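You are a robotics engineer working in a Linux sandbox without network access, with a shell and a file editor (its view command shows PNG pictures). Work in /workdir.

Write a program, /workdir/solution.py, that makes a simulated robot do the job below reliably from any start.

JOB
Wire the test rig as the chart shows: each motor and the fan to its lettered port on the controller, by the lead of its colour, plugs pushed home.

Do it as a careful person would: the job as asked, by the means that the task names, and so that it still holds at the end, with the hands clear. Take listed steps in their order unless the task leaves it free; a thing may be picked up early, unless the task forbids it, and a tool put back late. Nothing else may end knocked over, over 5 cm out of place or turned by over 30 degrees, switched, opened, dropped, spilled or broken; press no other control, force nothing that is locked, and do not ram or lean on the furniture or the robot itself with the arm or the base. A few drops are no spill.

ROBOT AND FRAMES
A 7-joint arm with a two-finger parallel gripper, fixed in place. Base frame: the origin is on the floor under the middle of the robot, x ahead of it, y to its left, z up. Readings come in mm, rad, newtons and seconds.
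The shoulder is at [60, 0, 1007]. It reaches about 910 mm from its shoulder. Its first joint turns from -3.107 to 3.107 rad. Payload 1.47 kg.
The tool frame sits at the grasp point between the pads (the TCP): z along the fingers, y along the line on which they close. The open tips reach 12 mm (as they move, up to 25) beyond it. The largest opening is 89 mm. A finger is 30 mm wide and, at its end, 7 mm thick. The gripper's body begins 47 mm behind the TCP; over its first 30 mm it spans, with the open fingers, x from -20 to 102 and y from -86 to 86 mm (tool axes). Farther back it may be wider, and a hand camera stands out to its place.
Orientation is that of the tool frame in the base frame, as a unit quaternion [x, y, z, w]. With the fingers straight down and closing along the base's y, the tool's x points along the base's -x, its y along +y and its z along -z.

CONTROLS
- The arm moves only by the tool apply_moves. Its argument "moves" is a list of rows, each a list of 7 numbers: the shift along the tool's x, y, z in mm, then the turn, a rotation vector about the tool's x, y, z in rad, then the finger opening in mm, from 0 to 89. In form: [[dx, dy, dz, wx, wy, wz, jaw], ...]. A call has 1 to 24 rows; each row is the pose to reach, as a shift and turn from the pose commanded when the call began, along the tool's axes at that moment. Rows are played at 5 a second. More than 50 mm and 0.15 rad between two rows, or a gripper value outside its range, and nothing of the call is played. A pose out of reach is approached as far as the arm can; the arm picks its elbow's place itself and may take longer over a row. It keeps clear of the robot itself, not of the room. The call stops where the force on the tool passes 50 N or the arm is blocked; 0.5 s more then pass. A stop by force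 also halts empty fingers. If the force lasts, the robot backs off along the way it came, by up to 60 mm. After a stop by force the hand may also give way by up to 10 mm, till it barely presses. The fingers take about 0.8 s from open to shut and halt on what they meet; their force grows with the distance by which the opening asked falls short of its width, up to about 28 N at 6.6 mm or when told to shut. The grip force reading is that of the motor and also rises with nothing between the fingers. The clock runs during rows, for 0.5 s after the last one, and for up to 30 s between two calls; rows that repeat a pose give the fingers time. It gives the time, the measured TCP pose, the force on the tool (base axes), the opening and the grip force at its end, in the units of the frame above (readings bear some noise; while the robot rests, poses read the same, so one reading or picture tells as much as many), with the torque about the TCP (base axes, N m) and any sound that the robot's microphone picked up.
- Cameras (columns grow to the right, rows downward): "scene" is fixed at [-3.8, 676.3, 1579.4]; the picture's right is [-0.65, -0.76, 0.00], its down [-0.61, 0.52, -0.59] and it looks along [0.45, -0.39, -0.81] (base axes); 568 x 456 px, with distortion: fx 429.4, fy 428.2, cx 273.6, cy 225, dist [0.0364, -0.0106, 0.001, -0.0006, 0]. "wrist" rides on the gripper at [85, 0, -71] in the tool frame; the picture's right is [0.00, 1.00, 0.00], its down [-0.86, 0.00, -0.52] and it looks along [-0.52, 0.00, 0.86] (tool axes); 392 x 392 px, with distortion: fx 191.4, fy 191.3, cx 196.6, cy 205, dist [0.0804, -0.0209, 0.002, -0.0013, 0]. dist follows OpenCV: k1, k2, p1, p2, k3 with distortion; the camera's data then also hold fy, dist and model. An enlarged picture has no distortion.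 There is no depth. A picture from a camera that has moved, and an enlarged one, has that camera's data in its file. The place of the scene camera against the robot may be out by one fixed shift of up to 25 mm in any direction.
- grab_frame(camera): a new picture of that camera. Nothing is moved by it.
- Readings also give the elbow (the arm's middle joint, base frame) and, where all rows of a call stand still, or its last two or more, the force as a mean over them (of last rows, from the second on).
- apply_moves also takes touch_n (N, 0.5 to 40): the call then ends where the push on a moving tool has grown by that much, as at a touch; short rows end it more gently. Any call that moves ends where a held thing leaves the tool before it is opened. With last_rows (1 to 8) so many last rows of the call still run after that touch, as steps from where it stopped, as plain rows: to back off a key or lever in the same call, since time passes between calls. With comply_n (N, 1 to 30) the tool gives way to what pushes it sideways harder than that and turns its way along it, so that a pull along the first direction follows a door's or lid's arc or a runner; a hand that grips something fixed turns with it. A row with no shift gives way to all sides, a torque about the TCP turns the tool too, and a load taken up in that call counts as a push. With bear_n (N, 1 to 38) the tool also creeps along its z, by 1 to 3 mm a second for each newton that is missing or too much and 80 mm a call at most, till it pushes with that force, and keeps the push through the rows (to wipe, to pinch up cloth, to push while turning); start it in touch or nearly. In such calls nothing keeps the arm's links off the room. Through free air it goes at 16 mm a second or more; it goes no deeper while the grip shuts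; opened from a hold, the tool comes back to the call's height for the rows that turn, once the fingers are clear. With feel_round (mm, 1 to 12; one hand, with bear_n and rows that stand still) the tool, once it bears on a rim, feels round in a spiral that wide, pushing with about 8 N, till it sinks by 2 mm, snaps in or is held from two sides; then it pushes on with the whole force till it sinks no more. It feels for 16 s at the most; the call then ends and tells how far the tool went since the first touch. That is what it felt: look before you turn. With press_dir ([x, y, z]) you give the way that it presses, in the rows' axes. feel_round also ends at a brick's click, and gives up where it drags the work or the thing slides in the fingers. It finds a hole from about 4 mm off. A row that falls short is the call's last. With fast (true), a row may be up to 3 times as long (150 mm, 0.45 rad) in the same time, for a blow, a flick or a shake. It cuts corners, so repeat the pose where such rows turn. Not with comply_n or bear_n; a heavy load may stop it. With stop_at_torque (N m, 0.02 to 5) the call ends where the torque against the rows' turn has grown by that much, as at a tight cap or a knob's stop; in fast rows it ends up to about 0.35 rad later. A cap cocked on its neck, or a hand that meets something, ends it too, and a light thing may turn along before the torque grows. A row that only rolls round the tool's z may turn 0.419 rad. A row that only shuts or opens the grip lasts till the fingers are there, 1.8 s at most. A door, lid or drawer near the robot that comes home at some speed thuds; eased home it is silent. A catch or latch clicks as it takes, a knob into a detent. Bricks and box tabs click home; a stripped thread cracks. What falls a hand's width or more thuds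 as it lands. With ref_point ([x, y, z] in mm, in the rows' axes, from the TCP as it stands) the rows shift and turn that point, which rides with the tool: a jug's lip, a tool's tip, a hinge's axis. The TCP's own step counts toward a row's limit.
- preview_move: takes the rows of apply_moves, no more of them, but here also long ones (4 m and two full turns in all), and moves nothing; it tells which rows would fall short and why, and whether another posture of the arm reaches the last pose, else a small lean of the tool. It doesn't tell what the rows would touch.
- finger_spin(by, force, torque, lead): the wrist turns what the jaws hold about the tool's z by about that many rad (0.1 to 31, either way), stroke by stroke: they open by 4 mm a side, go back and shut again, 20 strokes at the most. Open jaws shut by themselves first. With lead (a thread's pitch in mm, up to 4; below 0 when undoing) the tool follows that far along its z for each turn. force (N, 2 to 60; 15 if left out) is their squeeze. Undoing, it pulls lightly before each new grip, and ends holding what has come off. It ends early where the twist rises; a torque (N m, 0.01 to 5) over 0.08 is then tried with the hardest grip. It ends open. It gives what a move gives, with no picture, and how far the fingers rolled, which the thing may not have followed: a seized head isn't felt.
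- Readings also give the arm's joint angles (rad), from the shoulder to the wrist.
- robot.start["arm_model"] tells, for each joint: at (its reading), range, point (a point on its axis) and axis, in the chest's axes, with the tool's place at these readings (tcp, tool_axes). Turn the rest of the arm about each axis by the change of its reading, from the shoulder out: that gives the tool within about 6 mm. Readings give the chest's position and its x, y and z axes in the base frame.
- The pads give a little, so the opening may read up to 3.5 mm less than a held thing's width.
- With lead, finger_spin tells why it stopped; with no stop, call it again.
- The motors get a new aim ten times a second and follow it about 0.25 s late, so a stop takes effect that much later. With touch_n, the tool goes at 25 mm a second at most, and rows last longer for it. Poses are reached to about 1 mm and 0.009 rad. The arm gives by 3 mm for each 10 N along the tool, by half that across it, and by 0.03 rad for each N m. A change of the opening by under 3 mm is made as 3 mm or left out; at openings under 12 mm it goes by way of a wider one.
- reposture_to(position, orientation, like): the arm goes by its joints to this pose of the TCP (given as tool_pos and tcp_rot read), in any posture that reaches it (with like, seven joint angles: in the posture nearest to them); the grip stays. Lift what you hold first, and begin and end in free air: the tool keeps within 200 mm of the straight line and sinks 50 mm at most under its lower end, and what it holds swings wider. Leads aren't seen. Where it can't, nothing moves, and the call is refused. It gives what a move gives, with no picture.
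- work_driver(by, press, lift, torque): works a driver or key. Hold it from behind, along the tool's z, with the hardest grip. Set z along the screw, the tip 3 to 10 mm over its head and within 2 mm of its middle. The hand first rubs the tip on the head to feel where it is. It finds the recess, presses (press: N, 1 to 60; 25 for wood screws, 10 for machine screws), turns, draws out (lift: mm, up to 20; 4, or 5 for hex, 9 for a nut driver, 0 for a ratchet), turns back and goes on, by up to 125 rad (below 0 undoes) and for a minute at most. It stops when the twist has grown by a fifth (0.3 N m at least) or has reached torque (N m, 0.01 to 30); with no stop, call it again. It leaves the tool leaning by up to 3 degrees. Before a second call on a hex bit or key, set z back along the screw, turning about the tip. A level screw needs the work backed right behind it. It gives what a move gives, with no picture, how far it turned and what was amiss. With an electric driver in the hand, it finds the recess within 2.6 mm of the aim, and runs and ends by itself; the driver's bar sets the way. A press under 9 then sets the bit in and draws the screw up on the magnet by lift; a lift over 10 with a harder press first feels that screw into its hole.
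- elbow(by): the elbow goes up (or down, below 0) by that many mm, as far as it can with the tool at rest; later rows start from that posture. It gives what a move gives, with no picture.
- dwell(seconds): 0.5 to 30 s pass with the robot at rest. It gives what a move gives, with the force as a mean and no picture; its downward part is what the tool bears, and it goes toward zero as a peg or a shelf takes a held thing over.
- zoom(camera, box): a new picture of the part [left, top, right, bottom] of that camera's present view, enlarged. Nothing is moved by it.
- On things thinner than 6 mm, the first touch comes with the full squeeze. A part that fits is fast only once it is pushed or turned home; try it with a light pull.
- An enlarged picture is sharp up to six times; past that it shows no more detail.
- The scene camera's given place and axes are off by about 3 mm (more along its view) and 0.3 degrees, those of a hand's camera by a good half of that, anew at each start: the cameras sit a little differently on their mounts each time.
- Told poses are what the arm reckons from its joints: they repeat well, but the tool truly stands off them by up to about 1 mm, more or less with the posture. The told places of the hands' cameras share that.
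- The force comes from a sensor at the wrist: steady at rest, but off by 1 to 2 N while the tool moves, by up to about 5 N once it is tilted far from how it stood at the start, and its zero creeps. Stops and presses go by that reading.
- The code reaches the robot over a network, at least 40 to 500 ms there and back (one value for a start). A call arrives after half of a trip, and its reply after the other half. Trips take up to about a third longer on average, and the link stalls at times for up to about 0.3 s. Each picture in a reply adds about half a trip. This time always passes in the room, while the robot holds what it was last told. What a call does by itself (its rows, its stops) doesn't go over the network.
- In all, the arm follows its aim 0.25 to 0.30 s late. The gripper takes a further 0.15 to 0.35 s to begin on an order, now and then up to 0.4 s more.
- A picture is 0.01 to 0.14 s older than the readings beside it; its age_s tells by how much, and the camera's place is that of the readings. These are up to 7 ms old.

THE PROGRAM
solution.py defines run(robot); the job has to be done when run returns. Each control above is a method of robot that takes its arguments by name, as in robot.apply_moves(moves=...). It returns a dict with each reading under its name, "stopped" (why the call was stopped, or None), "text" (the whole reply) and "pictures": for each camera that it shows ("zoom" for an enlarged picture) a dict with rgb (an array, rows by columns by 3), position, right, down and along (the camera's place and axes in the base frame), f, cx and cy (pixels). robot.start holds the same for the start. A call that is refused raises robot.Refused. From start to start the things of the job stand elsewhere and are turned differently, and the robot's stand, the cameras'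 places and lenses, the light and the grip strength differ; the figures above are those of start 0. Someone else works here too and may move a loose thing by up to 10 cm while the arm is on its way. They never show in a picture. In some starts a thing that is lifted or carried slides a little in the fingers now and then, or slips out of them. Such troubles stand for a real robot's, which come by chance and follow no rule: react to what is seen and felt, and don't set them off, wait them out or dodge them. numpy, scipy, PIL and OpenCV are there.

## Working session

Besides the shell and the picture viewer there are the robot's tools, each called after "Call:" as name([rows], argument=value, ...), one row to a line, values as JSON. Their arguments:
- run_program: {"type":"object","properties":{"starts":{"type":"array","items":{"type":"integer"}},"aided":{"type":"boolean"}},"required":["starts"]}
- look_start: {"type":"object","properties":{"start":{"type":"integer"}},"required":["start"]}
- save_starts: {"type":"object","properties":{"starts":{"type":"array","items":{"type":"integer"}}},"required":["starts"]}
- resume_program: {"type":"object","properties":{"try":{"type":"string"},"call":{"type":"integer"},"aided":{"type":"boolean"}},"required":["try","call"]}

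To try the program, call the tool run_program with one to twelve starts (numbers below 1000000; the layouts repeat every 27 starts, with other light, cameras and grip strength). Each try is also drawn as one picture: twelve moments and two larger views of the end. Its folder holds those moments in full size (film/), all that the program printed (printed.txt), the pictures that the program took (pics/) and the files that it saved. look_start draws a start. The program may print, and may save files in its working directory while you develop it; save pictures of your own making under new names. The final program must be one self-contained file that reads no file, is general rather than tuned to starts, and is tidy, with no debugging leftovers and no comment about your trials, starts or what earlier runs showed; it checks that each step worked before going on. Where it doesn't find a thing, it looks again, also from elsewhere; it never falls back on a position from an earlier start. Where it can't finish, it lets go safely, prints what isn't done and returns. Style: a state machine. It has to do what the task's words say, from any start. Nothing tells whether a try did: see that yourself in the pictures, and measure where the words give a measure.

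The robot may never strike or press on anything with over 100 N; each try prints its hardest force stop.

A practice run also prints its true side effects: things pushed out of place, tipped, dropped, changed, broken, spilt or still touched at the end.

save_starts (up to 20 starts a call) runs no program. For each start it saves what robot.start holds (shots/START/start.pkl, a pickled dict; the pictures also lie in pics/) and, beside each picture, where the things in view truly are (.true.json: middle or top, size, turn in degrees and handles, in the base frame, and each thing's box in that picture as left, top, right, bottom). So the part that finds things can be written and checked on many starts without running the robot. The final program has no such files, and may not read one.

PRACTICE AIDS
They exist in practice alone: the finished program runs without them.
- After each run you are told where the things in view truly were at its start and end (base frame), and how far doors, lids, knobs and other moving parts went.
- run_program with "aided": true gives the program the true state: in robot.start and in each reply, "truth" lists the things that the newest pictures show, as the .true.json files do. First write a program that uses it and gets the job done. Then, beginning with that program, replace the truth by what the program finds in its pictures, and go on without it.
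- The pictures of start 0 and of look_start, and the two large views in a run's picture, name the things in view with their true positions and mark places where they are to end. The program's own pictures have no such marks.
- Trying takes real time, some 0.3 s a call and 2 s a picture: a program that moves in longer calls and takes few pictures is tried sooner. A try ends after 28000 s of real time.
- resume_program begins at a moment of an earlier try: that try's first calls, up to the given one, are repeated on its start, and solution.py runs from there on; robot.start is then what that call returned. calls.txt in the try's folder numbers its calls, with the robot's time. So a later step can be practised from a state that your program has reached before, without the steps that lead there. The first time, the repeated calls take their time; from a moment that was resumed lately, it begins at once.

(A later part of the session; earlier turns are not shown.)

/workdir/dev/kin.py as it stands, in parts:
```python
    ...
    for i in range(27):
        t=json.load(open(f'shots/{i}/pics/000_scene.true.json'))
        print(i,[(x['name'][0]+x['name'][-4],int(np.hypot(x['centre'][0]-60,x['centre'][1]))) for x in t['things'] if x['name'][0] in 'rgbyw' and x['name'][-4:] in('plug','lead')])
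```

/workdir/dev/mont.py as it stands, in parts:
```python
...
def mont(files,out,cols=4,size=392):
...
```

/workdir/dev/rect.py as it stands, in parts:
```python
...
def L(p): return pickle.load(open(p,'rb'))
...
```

```bash
cd /workdir; grep -o '{"name": "wiring chart[^}]*}' shots/*/pics/*.true.json | cut -c1-260; grep -o '{"name": "[^"]*' shots/*/pics/*.true.json | cut -d'"' -f4 | sort | uniq -c
python3 - <<'EOF'
import sys,glob; sys.path.insert(0,'/workdir/dev')
from rect import *
# colour statistics: plug tops against the table round them
import collections
S=collections.defaultdict(list)
for i in range(27):
    d=L(f'shots/{i}/start.pkl')
    for cam in('wrist','scene'):
        c=d['pictures'][cam]; t=json.load(open(f'shots/{i}/pics/000_{cam}.true.json'))
        for x in t['things']:
            if 'plug' in x['name'] and 'box' in x:
                P=np.array(x['centre'],float)+[0,0,4]
                b=x['box']; u,v=(b[0]+b[2])/2,(b[1]+b[3])/2
                if not(12<u<c['rgb'].shape[1]-12 and 12<v<c['rgb'].shape[0]-12) or min(b[2]-b[0],b[3]-b[1])<10: continue
                px=np.median(c['rgb'][int(v)-1:int(v)+1,int(u)-1:int(u)+1].reshape(-1,3),0)
                T=np.median(c['rgb'][max(0,int(v)-25):int(v)+25,max(0,int(u)-25):int(u)+25].reshape(-1,3),0)
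                l=np.log((px+8)/(T+8)); S[x['name']].append([l[0]-l[1],l[2]-l[1],l.max(),l.mean()]); S['T'].append([np.log(T[0]/T[1]),np.log(T[2]/T[1]),T[0],T[1]])
for k,v in S.items(): print(k,len(v)); print(np.round(np.percentile(v,[5,25,50,75,95],axis=0).T,2))
EOF
```

```text
shots/13/pics/000_scene.true.json:{"name": "wiring chart", "centre": [677.0, 516.0, 873.0], "size": [420.0, 193.0, 265.0], "yaw": -37.0, "tilt": 0, "foot_top_z": [740.0, 1005.0], "box": [-1, 55, 249, 281]}
shots/13/pics/000_wrist.true.json:{"name": "wiring chart", "centre": [677.0, 516.0, 873.0], "size": [420.0, 193.0, 265.0], "yaw": -37.0, "tilt": 0, "foot_top_z": [740.0, 1005.0], "box": [192, 157, 405, 365]}
shots/17/pics/000_scene.true.json:{"name": "wiring chart", "centre": [498.0, -614.0, 873.0], "size": [420.0, 193.0, 265.0], "yaw": -142.0, "tilt": 0, "foot_top_z": [740.0, 1005.0], "box": [306, -10, 553, 247]}
shots/17/pics/000_wrist.true.json:{"name": "wiring chart", "centre": [498.0, -614.0, 873.0], "size": [420.0, 193.0, 265.0], "yaw": -142.0, "tilt": 0, "foot_top_z": [740.0, 1005.0], "box": [-14, 132, 169, 352]}
shots/21/pics/000_scene.true.json:{"name": "wiring chart", "centre": [629.0, 563.0, 873.0], "size": [420.0, 193.0, 265.0], "yaw": -39.0, "tilt": 0, "foot_top_z": [740.0, 1005.0], "box": [13, 45, 192, 261]}
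shots/21/pics/000_wrist.true.json:{"name": "wiring chart", "centre": [629.0, 563.0, 873.0], "size": [420.0, 193.0, 265.0], "yaw": -39.0, "tilt": 0, "foot_top_z": [740.0, 1005.0], "box": [235, 107, 405, 359]}
     54 blue lead
    108 blue plug
      4 folded green t-shirt
     54 green lead
    108 green plug
     54 red lead
    108 red plug
     54 white lead
    108 white plug
      6 wiring chart
     54 yellow lead
    108 yellow plug
red plug 79
[[ 0.66  0.77  0.84  0.9   0.96]
 [ 0.17  0.19  0.21  0.23  0.25]
 [-0.01  0.01  0.02  0.05  0.11]
 [-0.58 -0.52 -0.46 -0.38 -0.29]]
T 345
[[ 1.100e-01  1.400e-01  1.600e-01  1.800e-01  2.200e-01]
 [-3.900e-01 -3.500e-01 -3.200e-01 -2.900e-01 -2.600e-01]
 [ 1.182e+02  1.470e+02  1.630e+02  1.780e+02  2.060e+02]
 [ 1.020e+02  1.250e+02  1.400e+02  1.540e+02  1.728e+02]]
green plug 85
[[-1.   -0.95 -0.9  -0.8  -0.73]
 [-0.27 -0.25 -0.22 -0.18 -0.13]
 [-0.12 -0.09 -0.06 -0.02  0.06]
 [-0.52 -0.49 -0.43 -0.35 -0.26]]
blue plug 72
[[-0.62 -0.58 -0.55 -0.49 -0.42]
 [ 0.67  0.73  0.76  0.79  0.83]
 [ 0.28  0.34  0.36  0.39  0.44]
 [-0.43 -0.38 -0.34 -0.27 -0.16]]
yellow plug 54
[[ 0.04  0.05  0.06  0.07  0.11]
 [-1.07 -0.97 -0.88 -0.78 -0.61]
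 [ 0.1   0.14  0.16  0.19  0.25]
 [-0.28 -0.21 -0.17 -0.12 -0.06]]
white plug 55
[[-0.13 -0.12 -0.11 -0.11 -0.09]
 [ 0.22  0.23  0.25  0.25  0.27]
 [ 0.46  0.49  0.52  0.53  0.59]
 [ 0.27  0.29  0.31  0.33  0.38]]
```

```bash
cd /workdir; mkdir -p src; cat > src/10_core.py <<'EOF'
"""Wire the test rig: each motor and the fan to its lettered port, by the lead of its colour.

Lengths are in mm, angles in rad, forces in N. A pose is a 4x4 matrix.
Rig axes: x to the right as seen from the front, y into the rig, z up; the origin is on the
bench under the middle of the controller's front.
Plug axes: x toward the nose, y across the wide side, z up; the origin is the body's middle.
"""
import itertools

import cv2
import numpy as np
from scipy import ndimage, optimize
from scipy.spatial.transform import Rotation

# The wiring chart: lead colour -> letter of its motor (or fan) and of its port.
CHART = {"green": "Y", "red": "X", "blue": "Z", "yellow": "E", "white": "FAN"}

# Log chroma (red/green, blue/green) of each colour against that of the bench.
CHROMA = {"red": (0.84, 0.21), "green": (-0.9, -0.22), "blue": (-0.55, 0.76),
          "yellow": (0.06, -0.88), "white": (-0.11, 0.25)}

BENCH_Z = 740.0
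SOCKET_HEIGHT = 40.0
PORT_XS = (-80.0, -40.0, 0.0, 40.0, 80.0)
DEVICE_XS = (-276.0, -190.0, 190.0, 276.0, 362.0)
CONTROLLER = (-108, 108, 0, 70, 0, 73)
UP = np.array([0.0, 0.0, 1.0])


# ---------------------------------------------------------------- geometry

def make_pose(rotation=np.eye(3), position=(0, 0, 0)):
    pose = np.eye(4)
    pose[:3, :3], pose[:3, 3] = rotation, position
    return pose


def turn(vector):
    return Rotation.from_rotvec(vector).as_matrix()


def rotvec(rotation):
    return Rotation.from_matrix(rotation).as_rotvec()


def inverse(pose):
    return make_pose(pose[:3, :3].T, -pose[:3, :3].T @ pose[:3, 3])


def apply(pose, points):
    return np.asarray(points, float) @ pose[:3, :3].T + pose[:3, 3]


def shifted(pose, shift):
    return make_pose(pose[:3, :3], pose[:3, 3] + shift)


def unit(vector):
    vector = np.asarray(vector, float)
    return vector / np.maximum(np.linalg.norm(vector, axis=-1, keepdims=True), 1e-9)


def wrap(angle):
    return (angle + np.pi) % (2 * np.pi) - np.pi


def bearing(vector):
    return float(np.arctan2(vector[1], vector[0]))


def level(angle):
    return np.array([np.cos(angle), np.sin(angle), 0.0])


def corners(box):
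    return np.array(list(itertools.product(box[0:2], box[2:4], box[4:6])), float)


def box_distance(points, boxes):
    """Signed distance of each point from the nearest of the boxes (x0, x1, y0, y1, z0, z1)."""
    boxes = np.asarray(boxes, float)
    points = np.asarray(points, float)[..., None, :]
    gap = np.maximum(boxes[:, 0::2] - points, points - boxes[:, 1::2])
    outside = np.linalg.norm(np.maximum(gap, 0), axis=-1)
    return (outside + np.minimum(gap.max(-1), 0)).min(-1)


def device_boxes(x, fan=False):
    """Base, socket housing and body of a motor or of the fan."""
    boxes = [(x - 29, x + 29, -1, 66, 0, 20), (x - 14, x + 14, 0, 12, 20, 52)]
    if fan:
        return boxes + [(x - 27, x + 27, 12, 48, 20, 80)]
    return boxes + [(x - 21, x + 21, 12, 54, 20, 62), (x - 8, x + 8, 25, 41, 62, 86)]


def rig_boxes():
    boxes = [CONTROLLER, (-130, 130, 24, 46, 0, 5)]
    for x in DEVICE_XS:
        boxes += device_boxes(x, fan=x == DEVICE_XS[-1])
    return boxes


# ---------------------------------------------------------------- pictures

class View:
    """A picture with the camera that took it."""

    def __init__(self, picture):
        self.rgb = np.asarray(picture["rgb"], np.float32)
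        axes = np.column_stack([picture[key] for key in ("right", "down", "along")])
        self.pose = make_pose(Rotation.from_matrix(axes).as_matrix(), picture["position"])
        self.focal = np.array([picture["f"], picture.get("fy", picture["f"])], float)
        self.centre = np.array([picture["cx"], picture["cy"]], float)
        dist = picture.get("dist")
        self.dist = np.zeros(5) if dist is None else np.asarray(dist, float)
        self.shape = self.rgb.shape[:2]
        self.hidden = np.zeros(self.shape, bool)

    @property
    def origin(self):
        return self.pose[:3, 3]

    def project(self, points):
        local = (np.asarray(points, float) - self.origin) @ self.pose[:3, :3]
        flat = local[..., :2] / np.maximum(local[..., 2:], 1.0)
        if self.dist.any():
            k1, k2, p1, p2, k3 = self.dist
            x, y = flat[..., 0], flat[..., 1]
            r2 = np.minimum(x * x + y * y, 2.5)
            gain = 1 + r2 * (k1 + r2 * (k2 + r2 * k3))
            flat = np.stack([x * gain + 2 * p1 * x * y + p2 * (r2 + 2 * x * x),
                             y * gain + p1 * (r2 + 2 * y * y) + 2 * p2 * x * y], -1)
        return flat * self.focal + self.centre

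    def inside(self, pixels, margin=0):
        limit = np.array(self.shape[::-1]) - 1 - margin
        return np.all((pixels >= margin) & (pixels <= limit), -1)

    def outline(self, points):
        """Mask of the convex hull of the points."""
        mask = np.zeros(self.shape, np.uint8)
        pixels = np.clip(self.project(points), -4000, 4000)
        cv2.fillConvexPoly(mask, cv2.convexHull(np.round(pixels * 16).astype(np.int32)), 1, shift=4)
        return mask.astype(bool)

    def outline_boxes(self, pose, boxes):
        return np.any([self.outline(apply(pose, corners(box))) for box in boxes], 0)

    def rectify(self, frame, xs, ys):
        """Colours on the xy plane of a frame (rows follow ys), and where they were in sight."""
        grid = np.stack([*np.meshgrid(xs, ys), np.zeros((len(ys), len(xs)))], -1)
        pixels = self.project(apply(frame, grid)).astype(np.float32)
        colours = cv2.remap(self.rgb, pixels, None, cv2.INTER_LINEAR, borderMode=cv2.BORDER_REPLICATE)
        hidden = cv2.remap(self.hidden.astype(np.uint8), pixels, None, cv2.INTER_NEAREST)
        return colours, self.inside(pixels) & (hidden == 0)


def log_colour(rgb):
    """Log chroma (red/green, blue/green) and log brightness."""
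    logs = np.log(np.asarray(rgb, np.float32) + 8)
    red, green, blue = logs[..., 0], logs[..., 1], logs[..., 2]
    return np.stack([red - green, blue - green, (red + green + blue) / 3], -1)


def bench_colour(rgb):
    """Log colour of the wooden bench: the middle of the brighter tan pixels."""
    logs = log_colour(rgb).reshape(-1, 3)
    tan = logs[(abs(logs[:, 0] - 0.17) < 0.15) & (abs(logs[:, 1] + 0.38) < 0.18)]
    if len(tan) < 50:
        return np.median(logs, 0)
    return np.median(tan[tan[:, 2] >= np.percentile(tan[:, 2], 40)], 0)


def ramp(value, low, high):
    return np.clip((value - low) / (high - low), 0, 1)


# ---------------------------------------------------------------- finding the rig

def rig_pose(x, y, heading, z=BENCH_Z):
    """Pose of a rig whose sockets are entered along the heading."""
    return make_pose(turn(UP * (heading - np.pi / 2)), (x, y, z))


def find_rig(view):
    """Rough pose of the rig from one picture, and how well it fits (1 at best)."""
    colour = log_colour(cv2.GaussianBlur(view.rgb, (0, 0), 0.7)) - bench_colour(view.rgb)
    dark = ramp(colour[..., 2], -0.35, -0.65) * ramp(colour[..., 1], 0.0, 0.12)
    foreign = np.maximum(ramp(colour[..., 1], 0.08, 0.18), ramp(colour[..., 2], -0.55, -0.9))
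    devices = rig_boxes()[2:]

    def misfit(guess):
        pose = rig_pose(guess[0], guess[1], guess[2] / 200)
        box = view.outline_boxes(pose, [CONTROLLER])
        rest = view.outline_boxes(pose, devices) & ~box
        rim = view.outline_boxes(pose, [(-320, 406, -14, 84, 0, 60), (-122, 122, -14, 84, 0, 76)])
        rim &= ~(box | rest)
        parts = (dark[box & ~view.hidden], foreign[rest & ~view.hidden], 1 - foreign[rim & ~view.hidden])
        if min(len(part) for part in parts) < 150:
            return 0.0
        return -np.prod([part.mean() for part in parts]) ** (1 / 3)

    step = 5.0
    xs, ys = np.arange(-300, 1100, step), np.arange(-1000, 1000, step)
    grid = np.stack([*np.meshgrid(xs, ys), np.full((len(ys), len(xs)), BENCH_Z + 62)], -1)
    pixels = view.project(grid).astype(np.float32)
    top_dark, top_foreign = (cv2.remap(layer.astype(np.float32), pixels, None, cv2.INTER_LINEAR)
                             for layer in (dark, foreign))
    offsets = np.stack([*np.meshgrid(*[np.arange(-80, 81) * step] * 2), np.zeros((161, 161))], -1)
    guesses = []
    for heading in np.radians(np.arange(-120, 121, 4)):
        x, y, _ = np.moveaxis(apply(inverse(rig_pose(0, 0, heading, 0)), offsets), -1, 0)
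        row = abs(y - 35) < 25
        masks = (row & (abs(x) < 100), row & (abs(x[..., None] - DEVICE_XS).min(-1) < 20),
                 (abs(abs(y - 35) - 100) < 15) & (abs(x - 40) < 330))
        box, rest, rim = (cv2.filter2D(layer, -1, (mask / mask.sum()).astype(np.float32))
                          for layer, mask in zip((top_dark, top_foreign, top_foreign), masks))
        facing = grid[..., :2] @ level(heading)[:2] > 250
        score = box * rest * (1 - rim) * facing
        best = np.unravel_index(np.argmax(score), score.shape)
        guesses.append((score[best], xs[best[1]], ys[best[0]], heading * 200))
    fits = []
    for _, *guess in sorted(guesses, reverse=True)[:3]:
        simplex = np.array(guess) + np.vstack([np.zeros(3), np.eye(3) * 15])
        fits.append(optimize.minimize(misfit, guess, method="Nelder-Mead", options={
            "initial_simplex": simplex, "xatol": 0.5, "fatol": 1e-3, "maxfev": 120}))
    fit = min(fits, key=lambda result: result.fun)
    return rig_pose(fit.x[0], fit.x[1], fit.x[2] / 200), -fit.fun
EOF
cat > dev/t_rig.py <<'EOF'
import sys,pickle,time,json
exec(open('/workdir/src/10_core.py').read())
sys.path.insert(0,'/workdir/dev'); from mont import mont
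ims=[];res={}
for i in range(27):
    d=pickle.load(open(f'shots/{i}/start.pkl','rb')); v=View(d['pictures']['scene']); t=time.time()
    P,s=find_rig(v); res[i]=P
    t_=json.load(open(f'shots/{i}/pics/000_scene.true.json'))
    pl=[(x['name'][0],*np.round(apply(inverse(P),x['centre'])[:2]).astype(int).tolist()) for x in t_['things'] if 'plug' in x['name']]
    d0=(P[:3,3]-[60,0,0])@P[:3,1]; l0=(P[:3,3]-[60,0,0])@P[:3,0]
    print(i,np.round(P[:2,3]),round(np.degrees(bearing(P[:3,1])),1),round(s,2),'d0',round(d0),round(l0),round(time.time()-t,1),str(pl).replace("'",'').replace(' ',''))
    im=v.rgb.astype(np.uint8)[...,::-1].copy()
    for b in rig_boxes():
        cv2.polylines(im,[cv2.convexHull(np.round(v.project(apply(P,corners(b)))).astype(np.int32))],True,(255,0,255),1)
    c=v.project(apply(P,[40,35,30])).astype(int); im=np.pad(im,((200,200),(200,200),(0,0)))
    ims.append(im[c[1]+30:c[1]+370,c[0]+30:c[0]+370])
pickle.dump(res,open('dev/rigs.pkl','wb'))
mont(ims,'v/a.png',7,260)
EOF
python3 dev/t_rig.py
```

```text
0 [496. 320.] 45.2 0.9 d0 535 84 1.1 [(r,-393,-79),(r,120,-59),(g,-360,-15),(g,-4,-46),(b,-26,-127),(b,331,-121),(y,-220,94),(y,292,123),(w,-353,156),(w,210,130)]
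1 [476. 307.] 45.1 0.85 d0 510 78 1.1 [(r,-239,-78),(r,273,-51),(g,-389,-69),(g,-35,-20),(b,52,-141),(b,389,-23),(y,-256,118),(y,255,149),(w,-210,195),(w,354,188)]
2 [395. 347.] 45.1 0.71 d0 483 -7 1.1 [(r,-218,-162),(r,291,-101),(g,-434,-132),(g,-75,-129),(b,44,-54),(b,401,-80),(y,-268,117),(y,246,129),(w,-237,152),(w,328,164)]
3 [508. 318.] 44.5 0.83 d0 542 88 1.1 [(r,-273,-54),(r,239,-97),(g,-298,-130),(g,53,-66),(b,-41,-120),(b,317,-122),(y,-152,85),(y,360,130),(w,-429,119),(w,132,87)]
4 [622. -42.] 0.9 0.86 d0 561 51 1.2 [(r,-373,-33),(r,139,-58),(g,-423,-143),(g,-65,-158),(b,77,-99),(b,432,-117),(y,-240,133),(y,273,146),(w,-393,124),(w,163,223)]
5 [442. 302.] 45.3 0.87 d0 483 59 1.1 [(r,-210,-161),(r,289,-44),(g,-408,-153),(g,-50,-152),(b,54,-178),(b,412,-161),(y,-197,113),(y,315,153),(w,-320,136),(w,242,87)]
6 [ 287. -383.] -44.3 0.87 d0 430 116 1.2 [(r,-280,-34),(r,229,-67),(g,-359,-67),(g,-4,-112),(b,31,-52),(b,376,-148),(y,-181,92),(y,318,167),(w,-377,84),(w,186,129)]
7 [ 493. -192.] -0.1 0.82 d0 433 191 1.1 [(r,-357,-6),(r,155,-29),(g,-379,-98),(g,-22,-85),(b,-33,-139),(b,318,-69),(y,-250,134),(y,263,131),(w,-302,210),(w,261,190)]
8 [491. 291.] 45.9 0.86 d0 509 107 1.2 [(r,-271,-8),(r,238,-70),(g,-348,-103),(g,6,-153),(b,82,-147),(b,439,-128),(y,-153,122),(y,360,148),(w,-309,184),(w,253,223)]
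9 [449. 264.] 45.2 0.88 d0 462 90 1.1 [(r,-320,-12),(r,191,-54),(g,-404,-122),(g,-47,-136),(b,108,-30),(b,465,1),(y,-144,219),(y,358,119),(w,-310,229),(w,249,159)]
10 [612. -94.] 0.5 0.86 d0 551 99 1.1 [(r,-268,-43),(r,242,-47),(g,-404,-114),(g,-64,-5),(b,68,-104),(b,424,-74),(y,-311,147),(y,201,107),(w,-211,167),(w,353,161)]
11 [144.   9.] 79.8 0.66 d0 24 81 1.2 [(r,-39,600),(r,357,279),(g,-103,468),(g,191,264),(b,290,207),(b,563,-25),(y,242,532),(y,679,264),(w,171,728),(w,582,341)]
12 [619. -83.] 0.7 0.87 d0 558 90 1.2 [(r,-373,-40),(r,135,-106),(g,-329,-136),(g,13,-32),(b,18,-163),(b,374,-124),(y,-169,104),(y,323,190),(w,-382,89),(w,179,150)]
13 [417. 317.] 45.4 0.88 d0 477 31 1.2 [(r,-225,-83),(r,275,-18),(g,-294,-41),(g,64,-42),(b,125,-39),(b,479,-87),(y,-230,128),(y,283,109),(w,-238,197),(w,325,157)]
14 [564. -51.] 0.5 0.85 d0 504 55 1.1 [(r,-318,-81),(r,195,-97),(g,-395,-75),(g,-45,-157),(b,-33,-111),(b,324,-135),(y,-312,187),(y,193,105),(w,-315,104),(w,244,171)]
15 [434. 322.] 45.3 0.9 d0 492 39 1.2 [(r,-279,-106),(r,234,-98),(g,-401,-119),(g,-44,-148),(b,115,-162),(b,455,-49),(y,-234,180),(y,273,103),(w,-299,206),(w,264,171)]
16 [ 478. -180.] 0.1 0.88 d0 417 180 1.1 [(r,-345,-24),(r,166,-72),(g,-432,-64),(g,-74,-72),(b,-9,-135),(b,347,-178),(y,-252,120),(y,259,85),(w,-209,162),(w,353,197)]
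17 [ 284. -396.] -45.4 0.88 d0 440 119 1.1 [(r,-337,-41),(r,174,-93),(g,-451,-109),(g,-99,-170),(b,-13,-56),(b,345,-71),(y,-147,122),(y,365,127),(w,-261,123),(w,299,200)]
18 [ 616. -115.] 0.3 0.86 d0 555 117 1.2 [(r,-276,-68),(r,236,-75),(g,-392,-124),(g,-35,-146),(b,30,-117),(b,387,-115),(y,-157,110),(y,353,166),(w,-297,154),(w,264,208)]
19 [626. -72.] 1.5 0.81 d0 564 87 1.2 [(r,-364,6),(r,143,-73),(g,-407,-124),(g,-51,-161),(b,55,-154),(b,408,-93),(y,-183,99),(y,324,174),(w,-364,89),(w,190,193)]
20 [490. 293.] 44.8 0.87 d0 511 95 1.1 [(r,-361,-8),(r,150,-56),(g,-474,-37),(g,-122,-99),(b,47,-6),(b,399,-73),(y,-260,112),(y,252,148),(w,-366,253),(w,189,156)]
21 [428. 297.] 45.4 0.9 d0 470 53 1.2 [(r,-251,-44),(r,262,-70),(g,-397,-158),(g,-39,-154),(b,74,-29),(b,431,-53),(y,-287,115),(y,212,202),(w,-330,195),(w,231,151)]
22 [452. 330.] 45.1 0.89 d0 510 45 1.1 [(r,-297,-25),(r,212,-89),(g,-420,-12),(g,-87,-145),(b,127,-44),(b,485,-48),(y,-214,113),(y,297,154),(w,-304,130),(w,255,205)]
23 [424. 319.] 44.8 0.86 d0 483 30 1.2 [(r,-354,-95),(r,156,-37),(g,-460,-135),(g,-113,-46),(b,47,-69),(b,404,-80),(y,-231,119),(y,280,155),(w,-216,214),(w,343,169)]
24 [496. 295.] 44.6 0.87 d0 518 96 1.1 [(r,-235,-84),(r,274,-24),(g,-380,-67),(g,-23,-45),(b,-60,-159),(b,290,-82),(y,-250,123),(y,263,118),(w,-404,146),(w,158,181)]
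25 [602. -33.] -0.4 0.71 d0 543 29 1.2 [(r,-226,-129),(r,285,-81),(g,-436,-10),(g,-110,-154),(b,131,-133),(b,471,-20),(y,-292,196),(y,217,135),(w,-277,268),(w,281,181)]
26 [ 534. -177.] 0.5 0.86 d0 472 180 1.2 [(r,-307,-126),(r,204,-178),(g,-396,-166),(g,-38,-177),(b,103,-42),(b,460,-79),(y,-231,201),(y,278,138),(w,-349,181),(w,213,138)]
```

View /workdir/v/a.png

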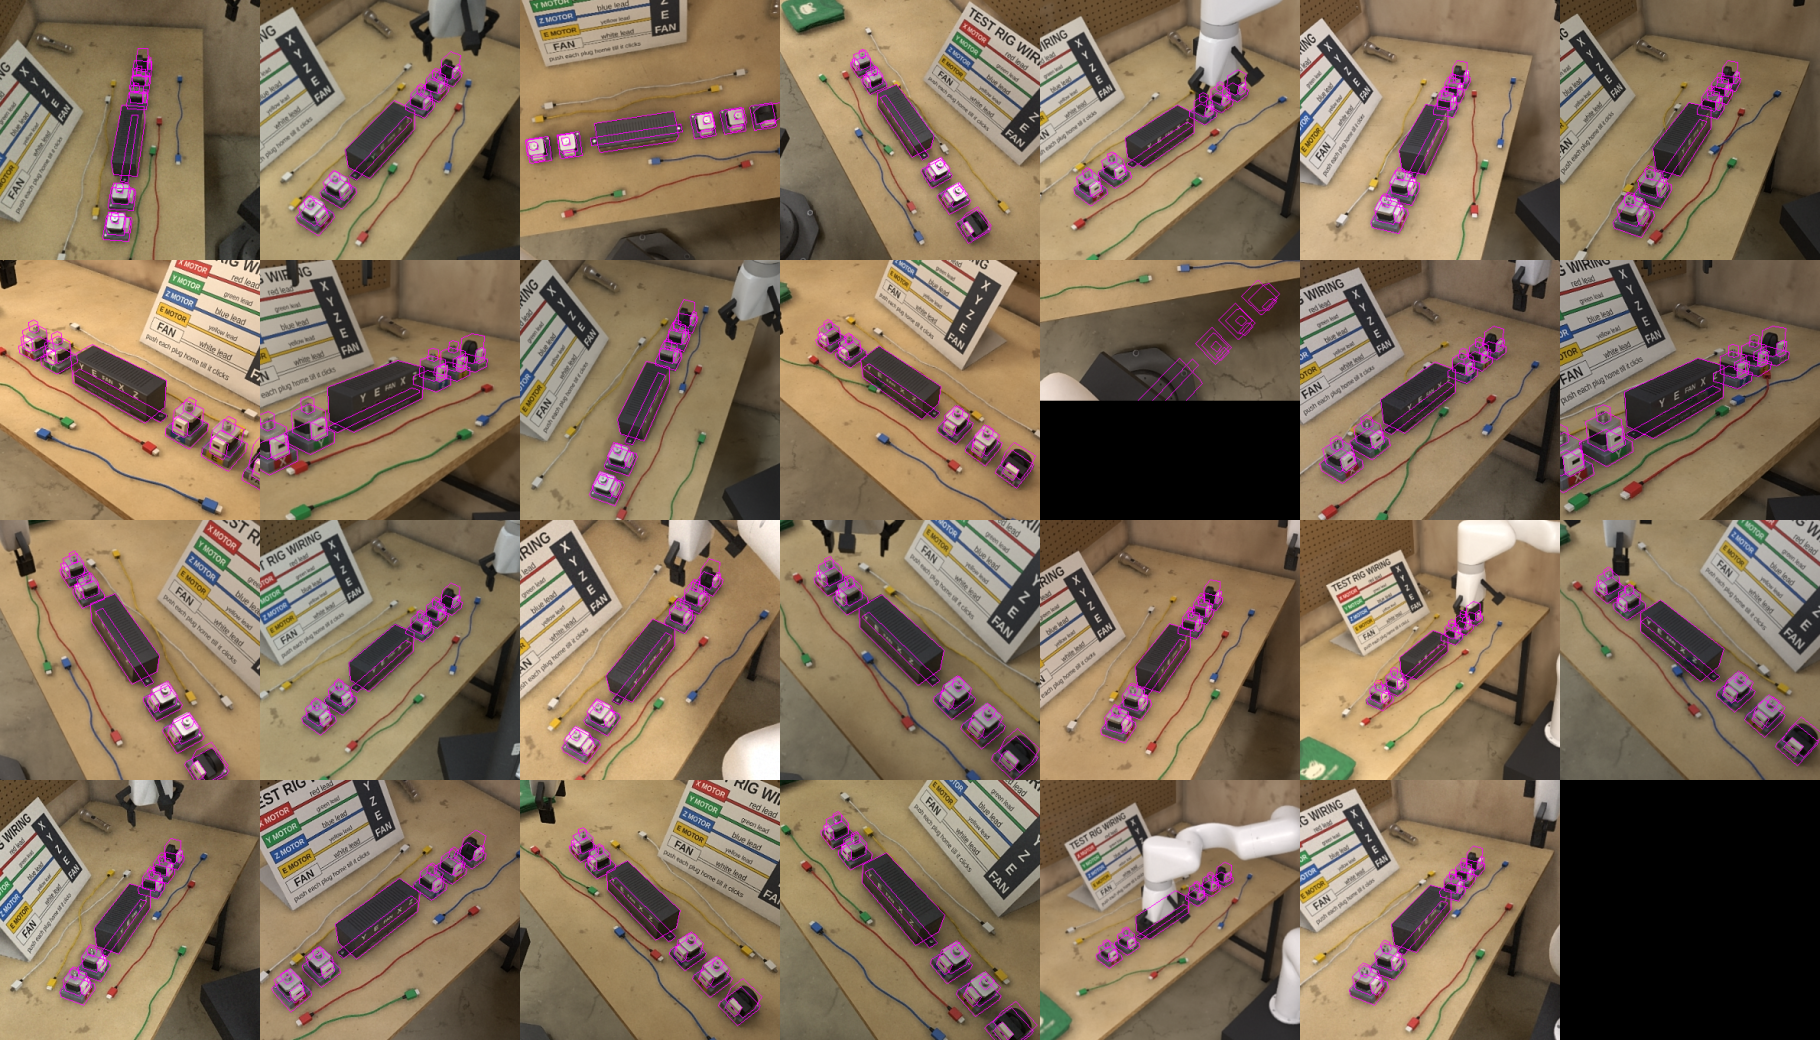

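```bash
cd /workdir; ls -la . dev src runs v | head -150; cat src/10_core.py
```

```text
.:
total 44
drwxr-xr-x  9 agent agent 4096 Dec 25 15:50 .
drwxr-xr-x 22 root  root  4096 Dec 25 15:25 ..
drwxr-xr-x  2 agent agent 4096 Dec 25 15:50 dev
drwxr-xr-x  2 agent agent 4096 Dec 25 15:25 pics
drwxr-xr-x  8 agent agent 4096 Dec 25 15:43 runs
drwxr-xr-x 29 agent agent 4096 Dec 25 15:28 shots
-rw-r--r--  1 agent agent 4296 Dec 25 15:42 solution.py
drwxr-xr-x  2 agent agent 4096 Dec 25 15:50 src
drwxr-xr-x  3 agent agent 4096 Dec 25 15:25 start0
drwxr-xr-x  2 agent agent 4096 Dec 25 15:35 v

dev:
total 56
drwxr-xr-x 2 agent agent 4096 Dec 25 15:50 .
drwxr-xr-x 9 agent agent 4096 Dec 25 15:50 ..
-rw-r--r-- 1 agent agent 3702 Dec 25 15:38 base.py
-rw-r--r-- 1 agent agent  955 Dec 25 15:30 e1.py
-rw-r--r-- 1 agent agent 2143 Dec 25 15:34 e2.py
-rw-r--r-- 1 agent agent 1660 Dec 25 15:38 e3.py
-rw-r--r-- 1 agent agent 1531 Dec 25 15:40 e4.py
-rw-r--r-- 1 agent agent  594 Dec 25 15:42 e5.py
-rw-r--r-- 1 agent agent 1440 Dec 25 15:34 kin.py
-rw-r--r-- 1 agent agent  722 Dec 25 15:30 mont.py
-rw-r--r-- 1 agent agent 1825 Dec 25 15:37 rect.py
-rw-r--r-- 1 agent agent 4496 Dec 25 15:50 rigs.pkl
-rw-r--r-- 1 agent agent 1133 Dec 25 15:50 t_rig.py

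runs:
total 32
drwxr-xr-x 8 agent agent 4096 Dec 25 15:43 .
drwxr-xr-x 9 agent agent 4096 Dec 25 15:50 ..
drwxr-xr-x 3 agent agent 4096 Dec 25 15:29 003_start7
drwxr-xr-x 4 agent agent 4096 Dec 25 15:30 004_start7
drwxr-xr-x 4 agent agent 4096 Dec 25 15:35 005_start7
drwxr-xr-x 4 agent agent 4096 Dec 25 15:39 006_start7
drwxr-xr-x 4 agent agent 4096 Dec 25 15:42 007_start7
drwxr-xr-x 4 agent agent 4096 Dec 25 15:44 008_start7

src:
total 20
drwxr-xr-x 2 agent agent 4096 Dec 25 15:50 .
drwxr-xr-x 9 agent agent 4096 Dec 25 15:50 ..
-rw-r--r-- 1 agent agent 9388 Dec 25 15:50 10_core.py

v:
total 15408
drwxr-xr-x 2 agent agent    4096 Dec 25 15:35 .
drwxr-xr-x 9 agent agent    4096 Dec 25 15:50 ..
-rw-r--r-- 1 agent agent 3123047 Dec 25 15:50 a.png
-rw-r--r-- 1 agent agent 1947912 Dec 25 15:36 b.png
-rw-r--r-- 1 agent agent 3535016 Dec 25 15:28 m0.png
-rw-r--r-- 1 agent agent 3521153 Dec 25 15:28 m1.png
-rw-r--r-- 1 agent agent 3631833 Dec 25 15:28 m2.png
"""Wire the test rig: each motor and the fan to its lettered port, by the lead of its colour.

Lengths are in mm, angles in rad, forces in N. A pose is a 4x4 matrix.
Rig axes: x to the right as seen from the front, y into the rig, z up; the origin is on the
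bench under the middle of the controller's front.
Plug axes: x toward the nose, y across the wide side, z up; the origin is the body's middle.
"""
import itertools

import cv2
import numpy as np
from scipy import ndimage, optimize
from scipy.spatial.transform import Rotation

# The wiring chart: lead colour -> letter of its motor (or fan) and of its port.
CHART = {"green": "Y", "red": "X", "blue": "Z", "yellow": "E", "white": "FAN"}

# Log chroma (red/green, blue/green) of each colour against that of the bench.
CHROMA = {"red": (0.84, 0.21), "green": (-0.9, -0.22), "blue": (-0.55, 0.76),
          "yellow": (0.06, -0.88), "white": (-0.11, 0.25)}

BENCH_Z = 740.0
SOCKET_HEIGHT = 40.0
PORT_XS = (-80.0, -40.0, 0.0, 40.0, 80.0)
DEVICE_XS = (-276.0, -190.0, 190.0, 276.0, 362.0)
CONTROLLER = (-108, 108, 0, 70, 0, 73)
UP = np.array([0.0, 0.0, 1.0])


# ---------------------------------------------------------------- geometry

def make_pose(rotation=np.eye(3), position=(0, 0, 0)):
    pose = np.eye(4)
    pose[:3, :3], pose[:3, 3] = rotation, position
    return pose


def turn(vector):
    return Rotation.from_rotvec(vector).as_matrix()


def rotvec(rotation):
    return Rotation.from_matrix(rotation).as_rotvec()


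def inverse(pose):
    return make_pose(pose[:3, :3].T, -pose[:3, :3].T @ pose[:3, 3])


def apply(pose, points):
    return np.asarray(points, float) @ pose[:3, :3].T + pose[:3, 3]


def shifted(pose, shift):
    return make_pose(pose[:3, :3], pose[:3, 3] + shift)


def unit(vector):
    vector = np.asarray(vector, float)
    return vector / np.maximum(np.linalg.norm(vector, axis=-1, keepdims=True), 1e-9)


def wrap(angle):
    return (angle + np.pi) % (2 * np.pi) - np.pi


def bearing(vector):
    return float(np.arctan2(vector[1], vector[0]))


def level(angle):
    return np.array([np.cos(angle), np.sin(angle), 0.0])


def corners(box):
    return np.array(list(itertools.product(box[0:2], box[2:4], box[4:6])), float)


def box_distance(points, boxes):
    """Signed distance of each point from the nearest of the boxes (x0, x1, y0, y1, z0, z1)."""
    boxes = np.asarray(boxes, float)
    points = np.asarray(points, float)[..., None, :]
    gap = np.maximum(boxes[:, 0::2] - points, points - boxes[:, 1::2])
    outside = np.linalg.norm(np.maximum(gap, 0), axis=-1)
    return (outside + np.minimum(gap.max(-1), 0)).min(-1)


def device_boxes(x, fan=False):
    """Base, socket housing and body of a motor or of the fan."""
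    boxes = [(x - 29, x + 29, -1, 66, 0, 20), (x - 14, x + 14, 0, 12, 20, 52)]
    if fan:
        return boxes + [(x - 27, x + 27, 12, 48, 20, 80)]
    return boxes + [(x - 21, x + 21, 12, 54, 20, 62), (x - 8, x + 8, 25, 41, 62, 86)]


def rig_boxes():
    boxes = [CONTROLLER, (-130, 130, 24, 46, 0, 5)]
    for x in DEVICE_XS:
        boxes += device_boxes(x, fan=x == DEVICE_XS[-1])
    return boxes


# ---------------------------------------------------------------- pictures

class View:
    """A picture with the camera that took it."""

    def __init__(self, picture):
        self.rgb = np.asarray(picture["rgb"], np.float32)
        axes = np.column_stack([picture[key] for key in ("right", "down", "along")])
        self.pose = make_pose(Rotation.from_matrix(axes).as_matrix(), picture["position"])
        self.focal = np.array([picture["f"], picture.get("fy", picture["f"])], float)
        self.centre = np.array([picture["cx"], picture["cy"]], float)
        dist = picture.get("dist")
        self.dist = np.zeros(5) if dist is None else np.asarray(dist, float)
        self.shape = self.rgb.shape[:2]
        self.hidden = np.zeros(self.shape, bool)

    @property
    def origin(self):
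        return self.pose[:3, 3]

    def project(self, points):
        local = (np.asarray(points, float) - self.origin) @ self.pose[:3, :3]
        flat = local[..., :2] / np.maximum(local[..., 2:], 1.0)
        if self.dist.any():
            k1, k2, p1, p2, k3 = self.dist
            x, y = flat[..., 0], flat[..., 1]
            r2 = np.minimum(x * x + y * y, 2.5)
            gain = 1 + r2 * (k1 + r2 * (k2 + r2 * k3))
            flat = np.stack([x * gain + 2 * p1 * x * y + p2 * (r2 + 2 * x * x),
                             y * gain + p1 * (r2 + 2 * y * y) + 2 * p2 * x * y], -1)
        return flat * self.focal + self.centre

    def inside(self, pixels, margin=0):
        limit = np.array(self.shape[::-1]) - 1 - margin
        return np.all((pixels >= margin) & (pixels <= limit), -1)

    def outline(self, points):
        """Mask of the convex hull of the points."""
        mask = np.zeros(self.shape, np.uint8)
        pixels = np.clip(self.project(points), -4000, 4000)
        cv2.fillConvexPoly(mask, cv2.convexHull(np.round(pixels * 16).astype(np.int32)), 1, shift=4)
        return mask.astype(bool)

    def outline_boxes(self, pose, boxes):
        return np.any([self.outline(apply(pose, corners(box))) for box in boxes], 0)

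    def rectify(self, frame, xs, ys):
        """Colours on the xy plane of a frame (rows follow ys), and where they were in sight."""
        grid = np.stack([*np.meshgrid(xs, ys), np.zeros((len(ys), len(xs)))], -1)
        pixels = self.project(apply(frame, grid)).astype(np.float32)
        colours = cv2.remap(self.rgb, pixels, None, cv2.INTER_LINEAR, borderMode=cv2.BORDER_REPLICATE)
        hidden = cv2.remap(self.hidden.astype(np.uint8), pixels, None, cv2.INTER_NEAREST)
        return colours, self.inside(pixels) & (hidden == 0)


def log_colour(rgb):
    """Log chroma (red/green, blue/green) and log brightness."""
    logs = np.log(np.asarray(rgb, np.float32) + 8)
    red, green, blue = logs[..., 0], logs[..., 1], logs[..., 2]
    return np.stack([red - green, blue - green, (red + green + blue) / 3], -1)


def bench_colour(rgb):
    """Log colour of the wooden bench: the middle of the brighter tan pixels."""
    logs = log_colour(rgb).reshape(-1, 3)
    tan = logs[(abs(logs[:, 0] - 0.17) < 0.15) & (abs(logs[:, 1] + 0.38) < 0.18)]
    if len(tan) < 50:
        return np.median(logs, 0)
    return np.median(tan[tan[:, 2] >= np.percentile(tan[:, 2], 40)], 0)


def ramp(value, low, high):
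    return np.clip((value - low) / (high - low), 0, 1)


# ---------------------------------------------------------------- finding the rig

def rig_pose(x, y, heading, z=BENCH_Z):
    """Pose of a rig whose sockets are entered along the heading."""
    return make_pose(turn(UP * (heading - np.pi / 2)), (x, y, z))


def find_rig(view):
    """Rough pose of the rig from one picture, and how well it fits (1 at best)."""
    colour = log_colour(cv2.GaussianBlur(view.rgb, (0, 0), 0.7)) - bench_colour(view.rgb)
    dark = ramp(colour[..., 2], -0.35, -0.65) * ramp(colour[..., 1], 0.0, 0.12)
    foreign = np.maximum(ramp(colour[..., 1], 0.08, 0.18), ramp(colour[..., 2], -0.55, -0.9))
    devices = rig_boxes()[2:]

    def misfit(guess):
        pose = rig_pose(guess[0], guess[1], guess[2] / 200)
        box = view.outline_boxes(pose, [CONTROLLER])
        rest = view.outline_boxes(pose, devices) & ~box
        rim = view.outline_boxes(pose, [(-320, 406, -14, 84, 0, 60), (-122, 122, -14, 84, 0, 76)])
        rim &= ~(box | rest)
        parts = (dark[box & ~view.hidden], foreign[rest & ~view.hidden], 1 - foreign[rim & ~view.hidden])
        if min(len(part) for part in parts) < 150:
            return 0.0
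        return -np.prod([part.mean() for part in parts]) ** (1 / 3)

    step = 5.0
    xs, ys = np.arange(-300, 1100, step), np.arange(-1000, 1000, step)
    grid = np.stack([*np.meshgrid(xs, ys), np.full((len(ys), len(xs)), BENCH_Z + 62)], -1)
    pixels = view.project(grid).astype(np.float32)
    top_dark, top_foreign = (cv2.remap(layer.astype(np.float32), pixels, None, cv2.INTER_LINEAR)
                             for layer in (dark, foreign))
    offsets = np.stack([*np.meshgrid(*[np.arange(-80, 81) * step] * 2), np.zeros((161, 161))], -1)
    guesses = []
    for heading in np.radians(np.arange(-120, 121, 4)):
        x, y, _ = np.moveaxis(apply(inverse(rig_pose(0, 0, heading, 0)), offsets), -1, 0)
        row = abs(y - 35) < 25
        masks = (row & (abs(x) < 100), row & (abs(x[..., None] - DEVICE_XS).min(-1) < 20),
                 (abs(abs(y - 35) - 100) < 15) & (abs(x - 40) < 330))
        box, rest, rim = (cv2.filter2D(layer, -1, (mask / mask.sum()).astype(np.float32))
                          for layer, mask in zip((top_dark, top_foreign, top_foreign), masks))
        facing = grid[..., :2] @ level(heading)[:2] > 250
        score = box * rest * (1 - rim) * facing
        best = np.unravel_index(np.argmax(score), score.shape)
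        guesses.append((score[best], xs[best[1]], ys[best[0]], heading * 200))
    fits = []
    for _, *guess in sorted(guesses, reverse=True)[:3]:
        simplex = np.array(guess) + np.vstack([np.zeros(3), np.eye(3) * 15])
        fits.append(optimize.minimize(misfit, guess, method="Nelder-Mead", options={
            "initial_simplex": simplex, "xatol": 0.5, "fatol": 1e-3, "maxfev": 120}))
    fit = min(fits, key=lambda result: result.fun)
    return rig_pose(fit.x[0], fit.x[1], fit.x[2] / 200), -fit.fun
```

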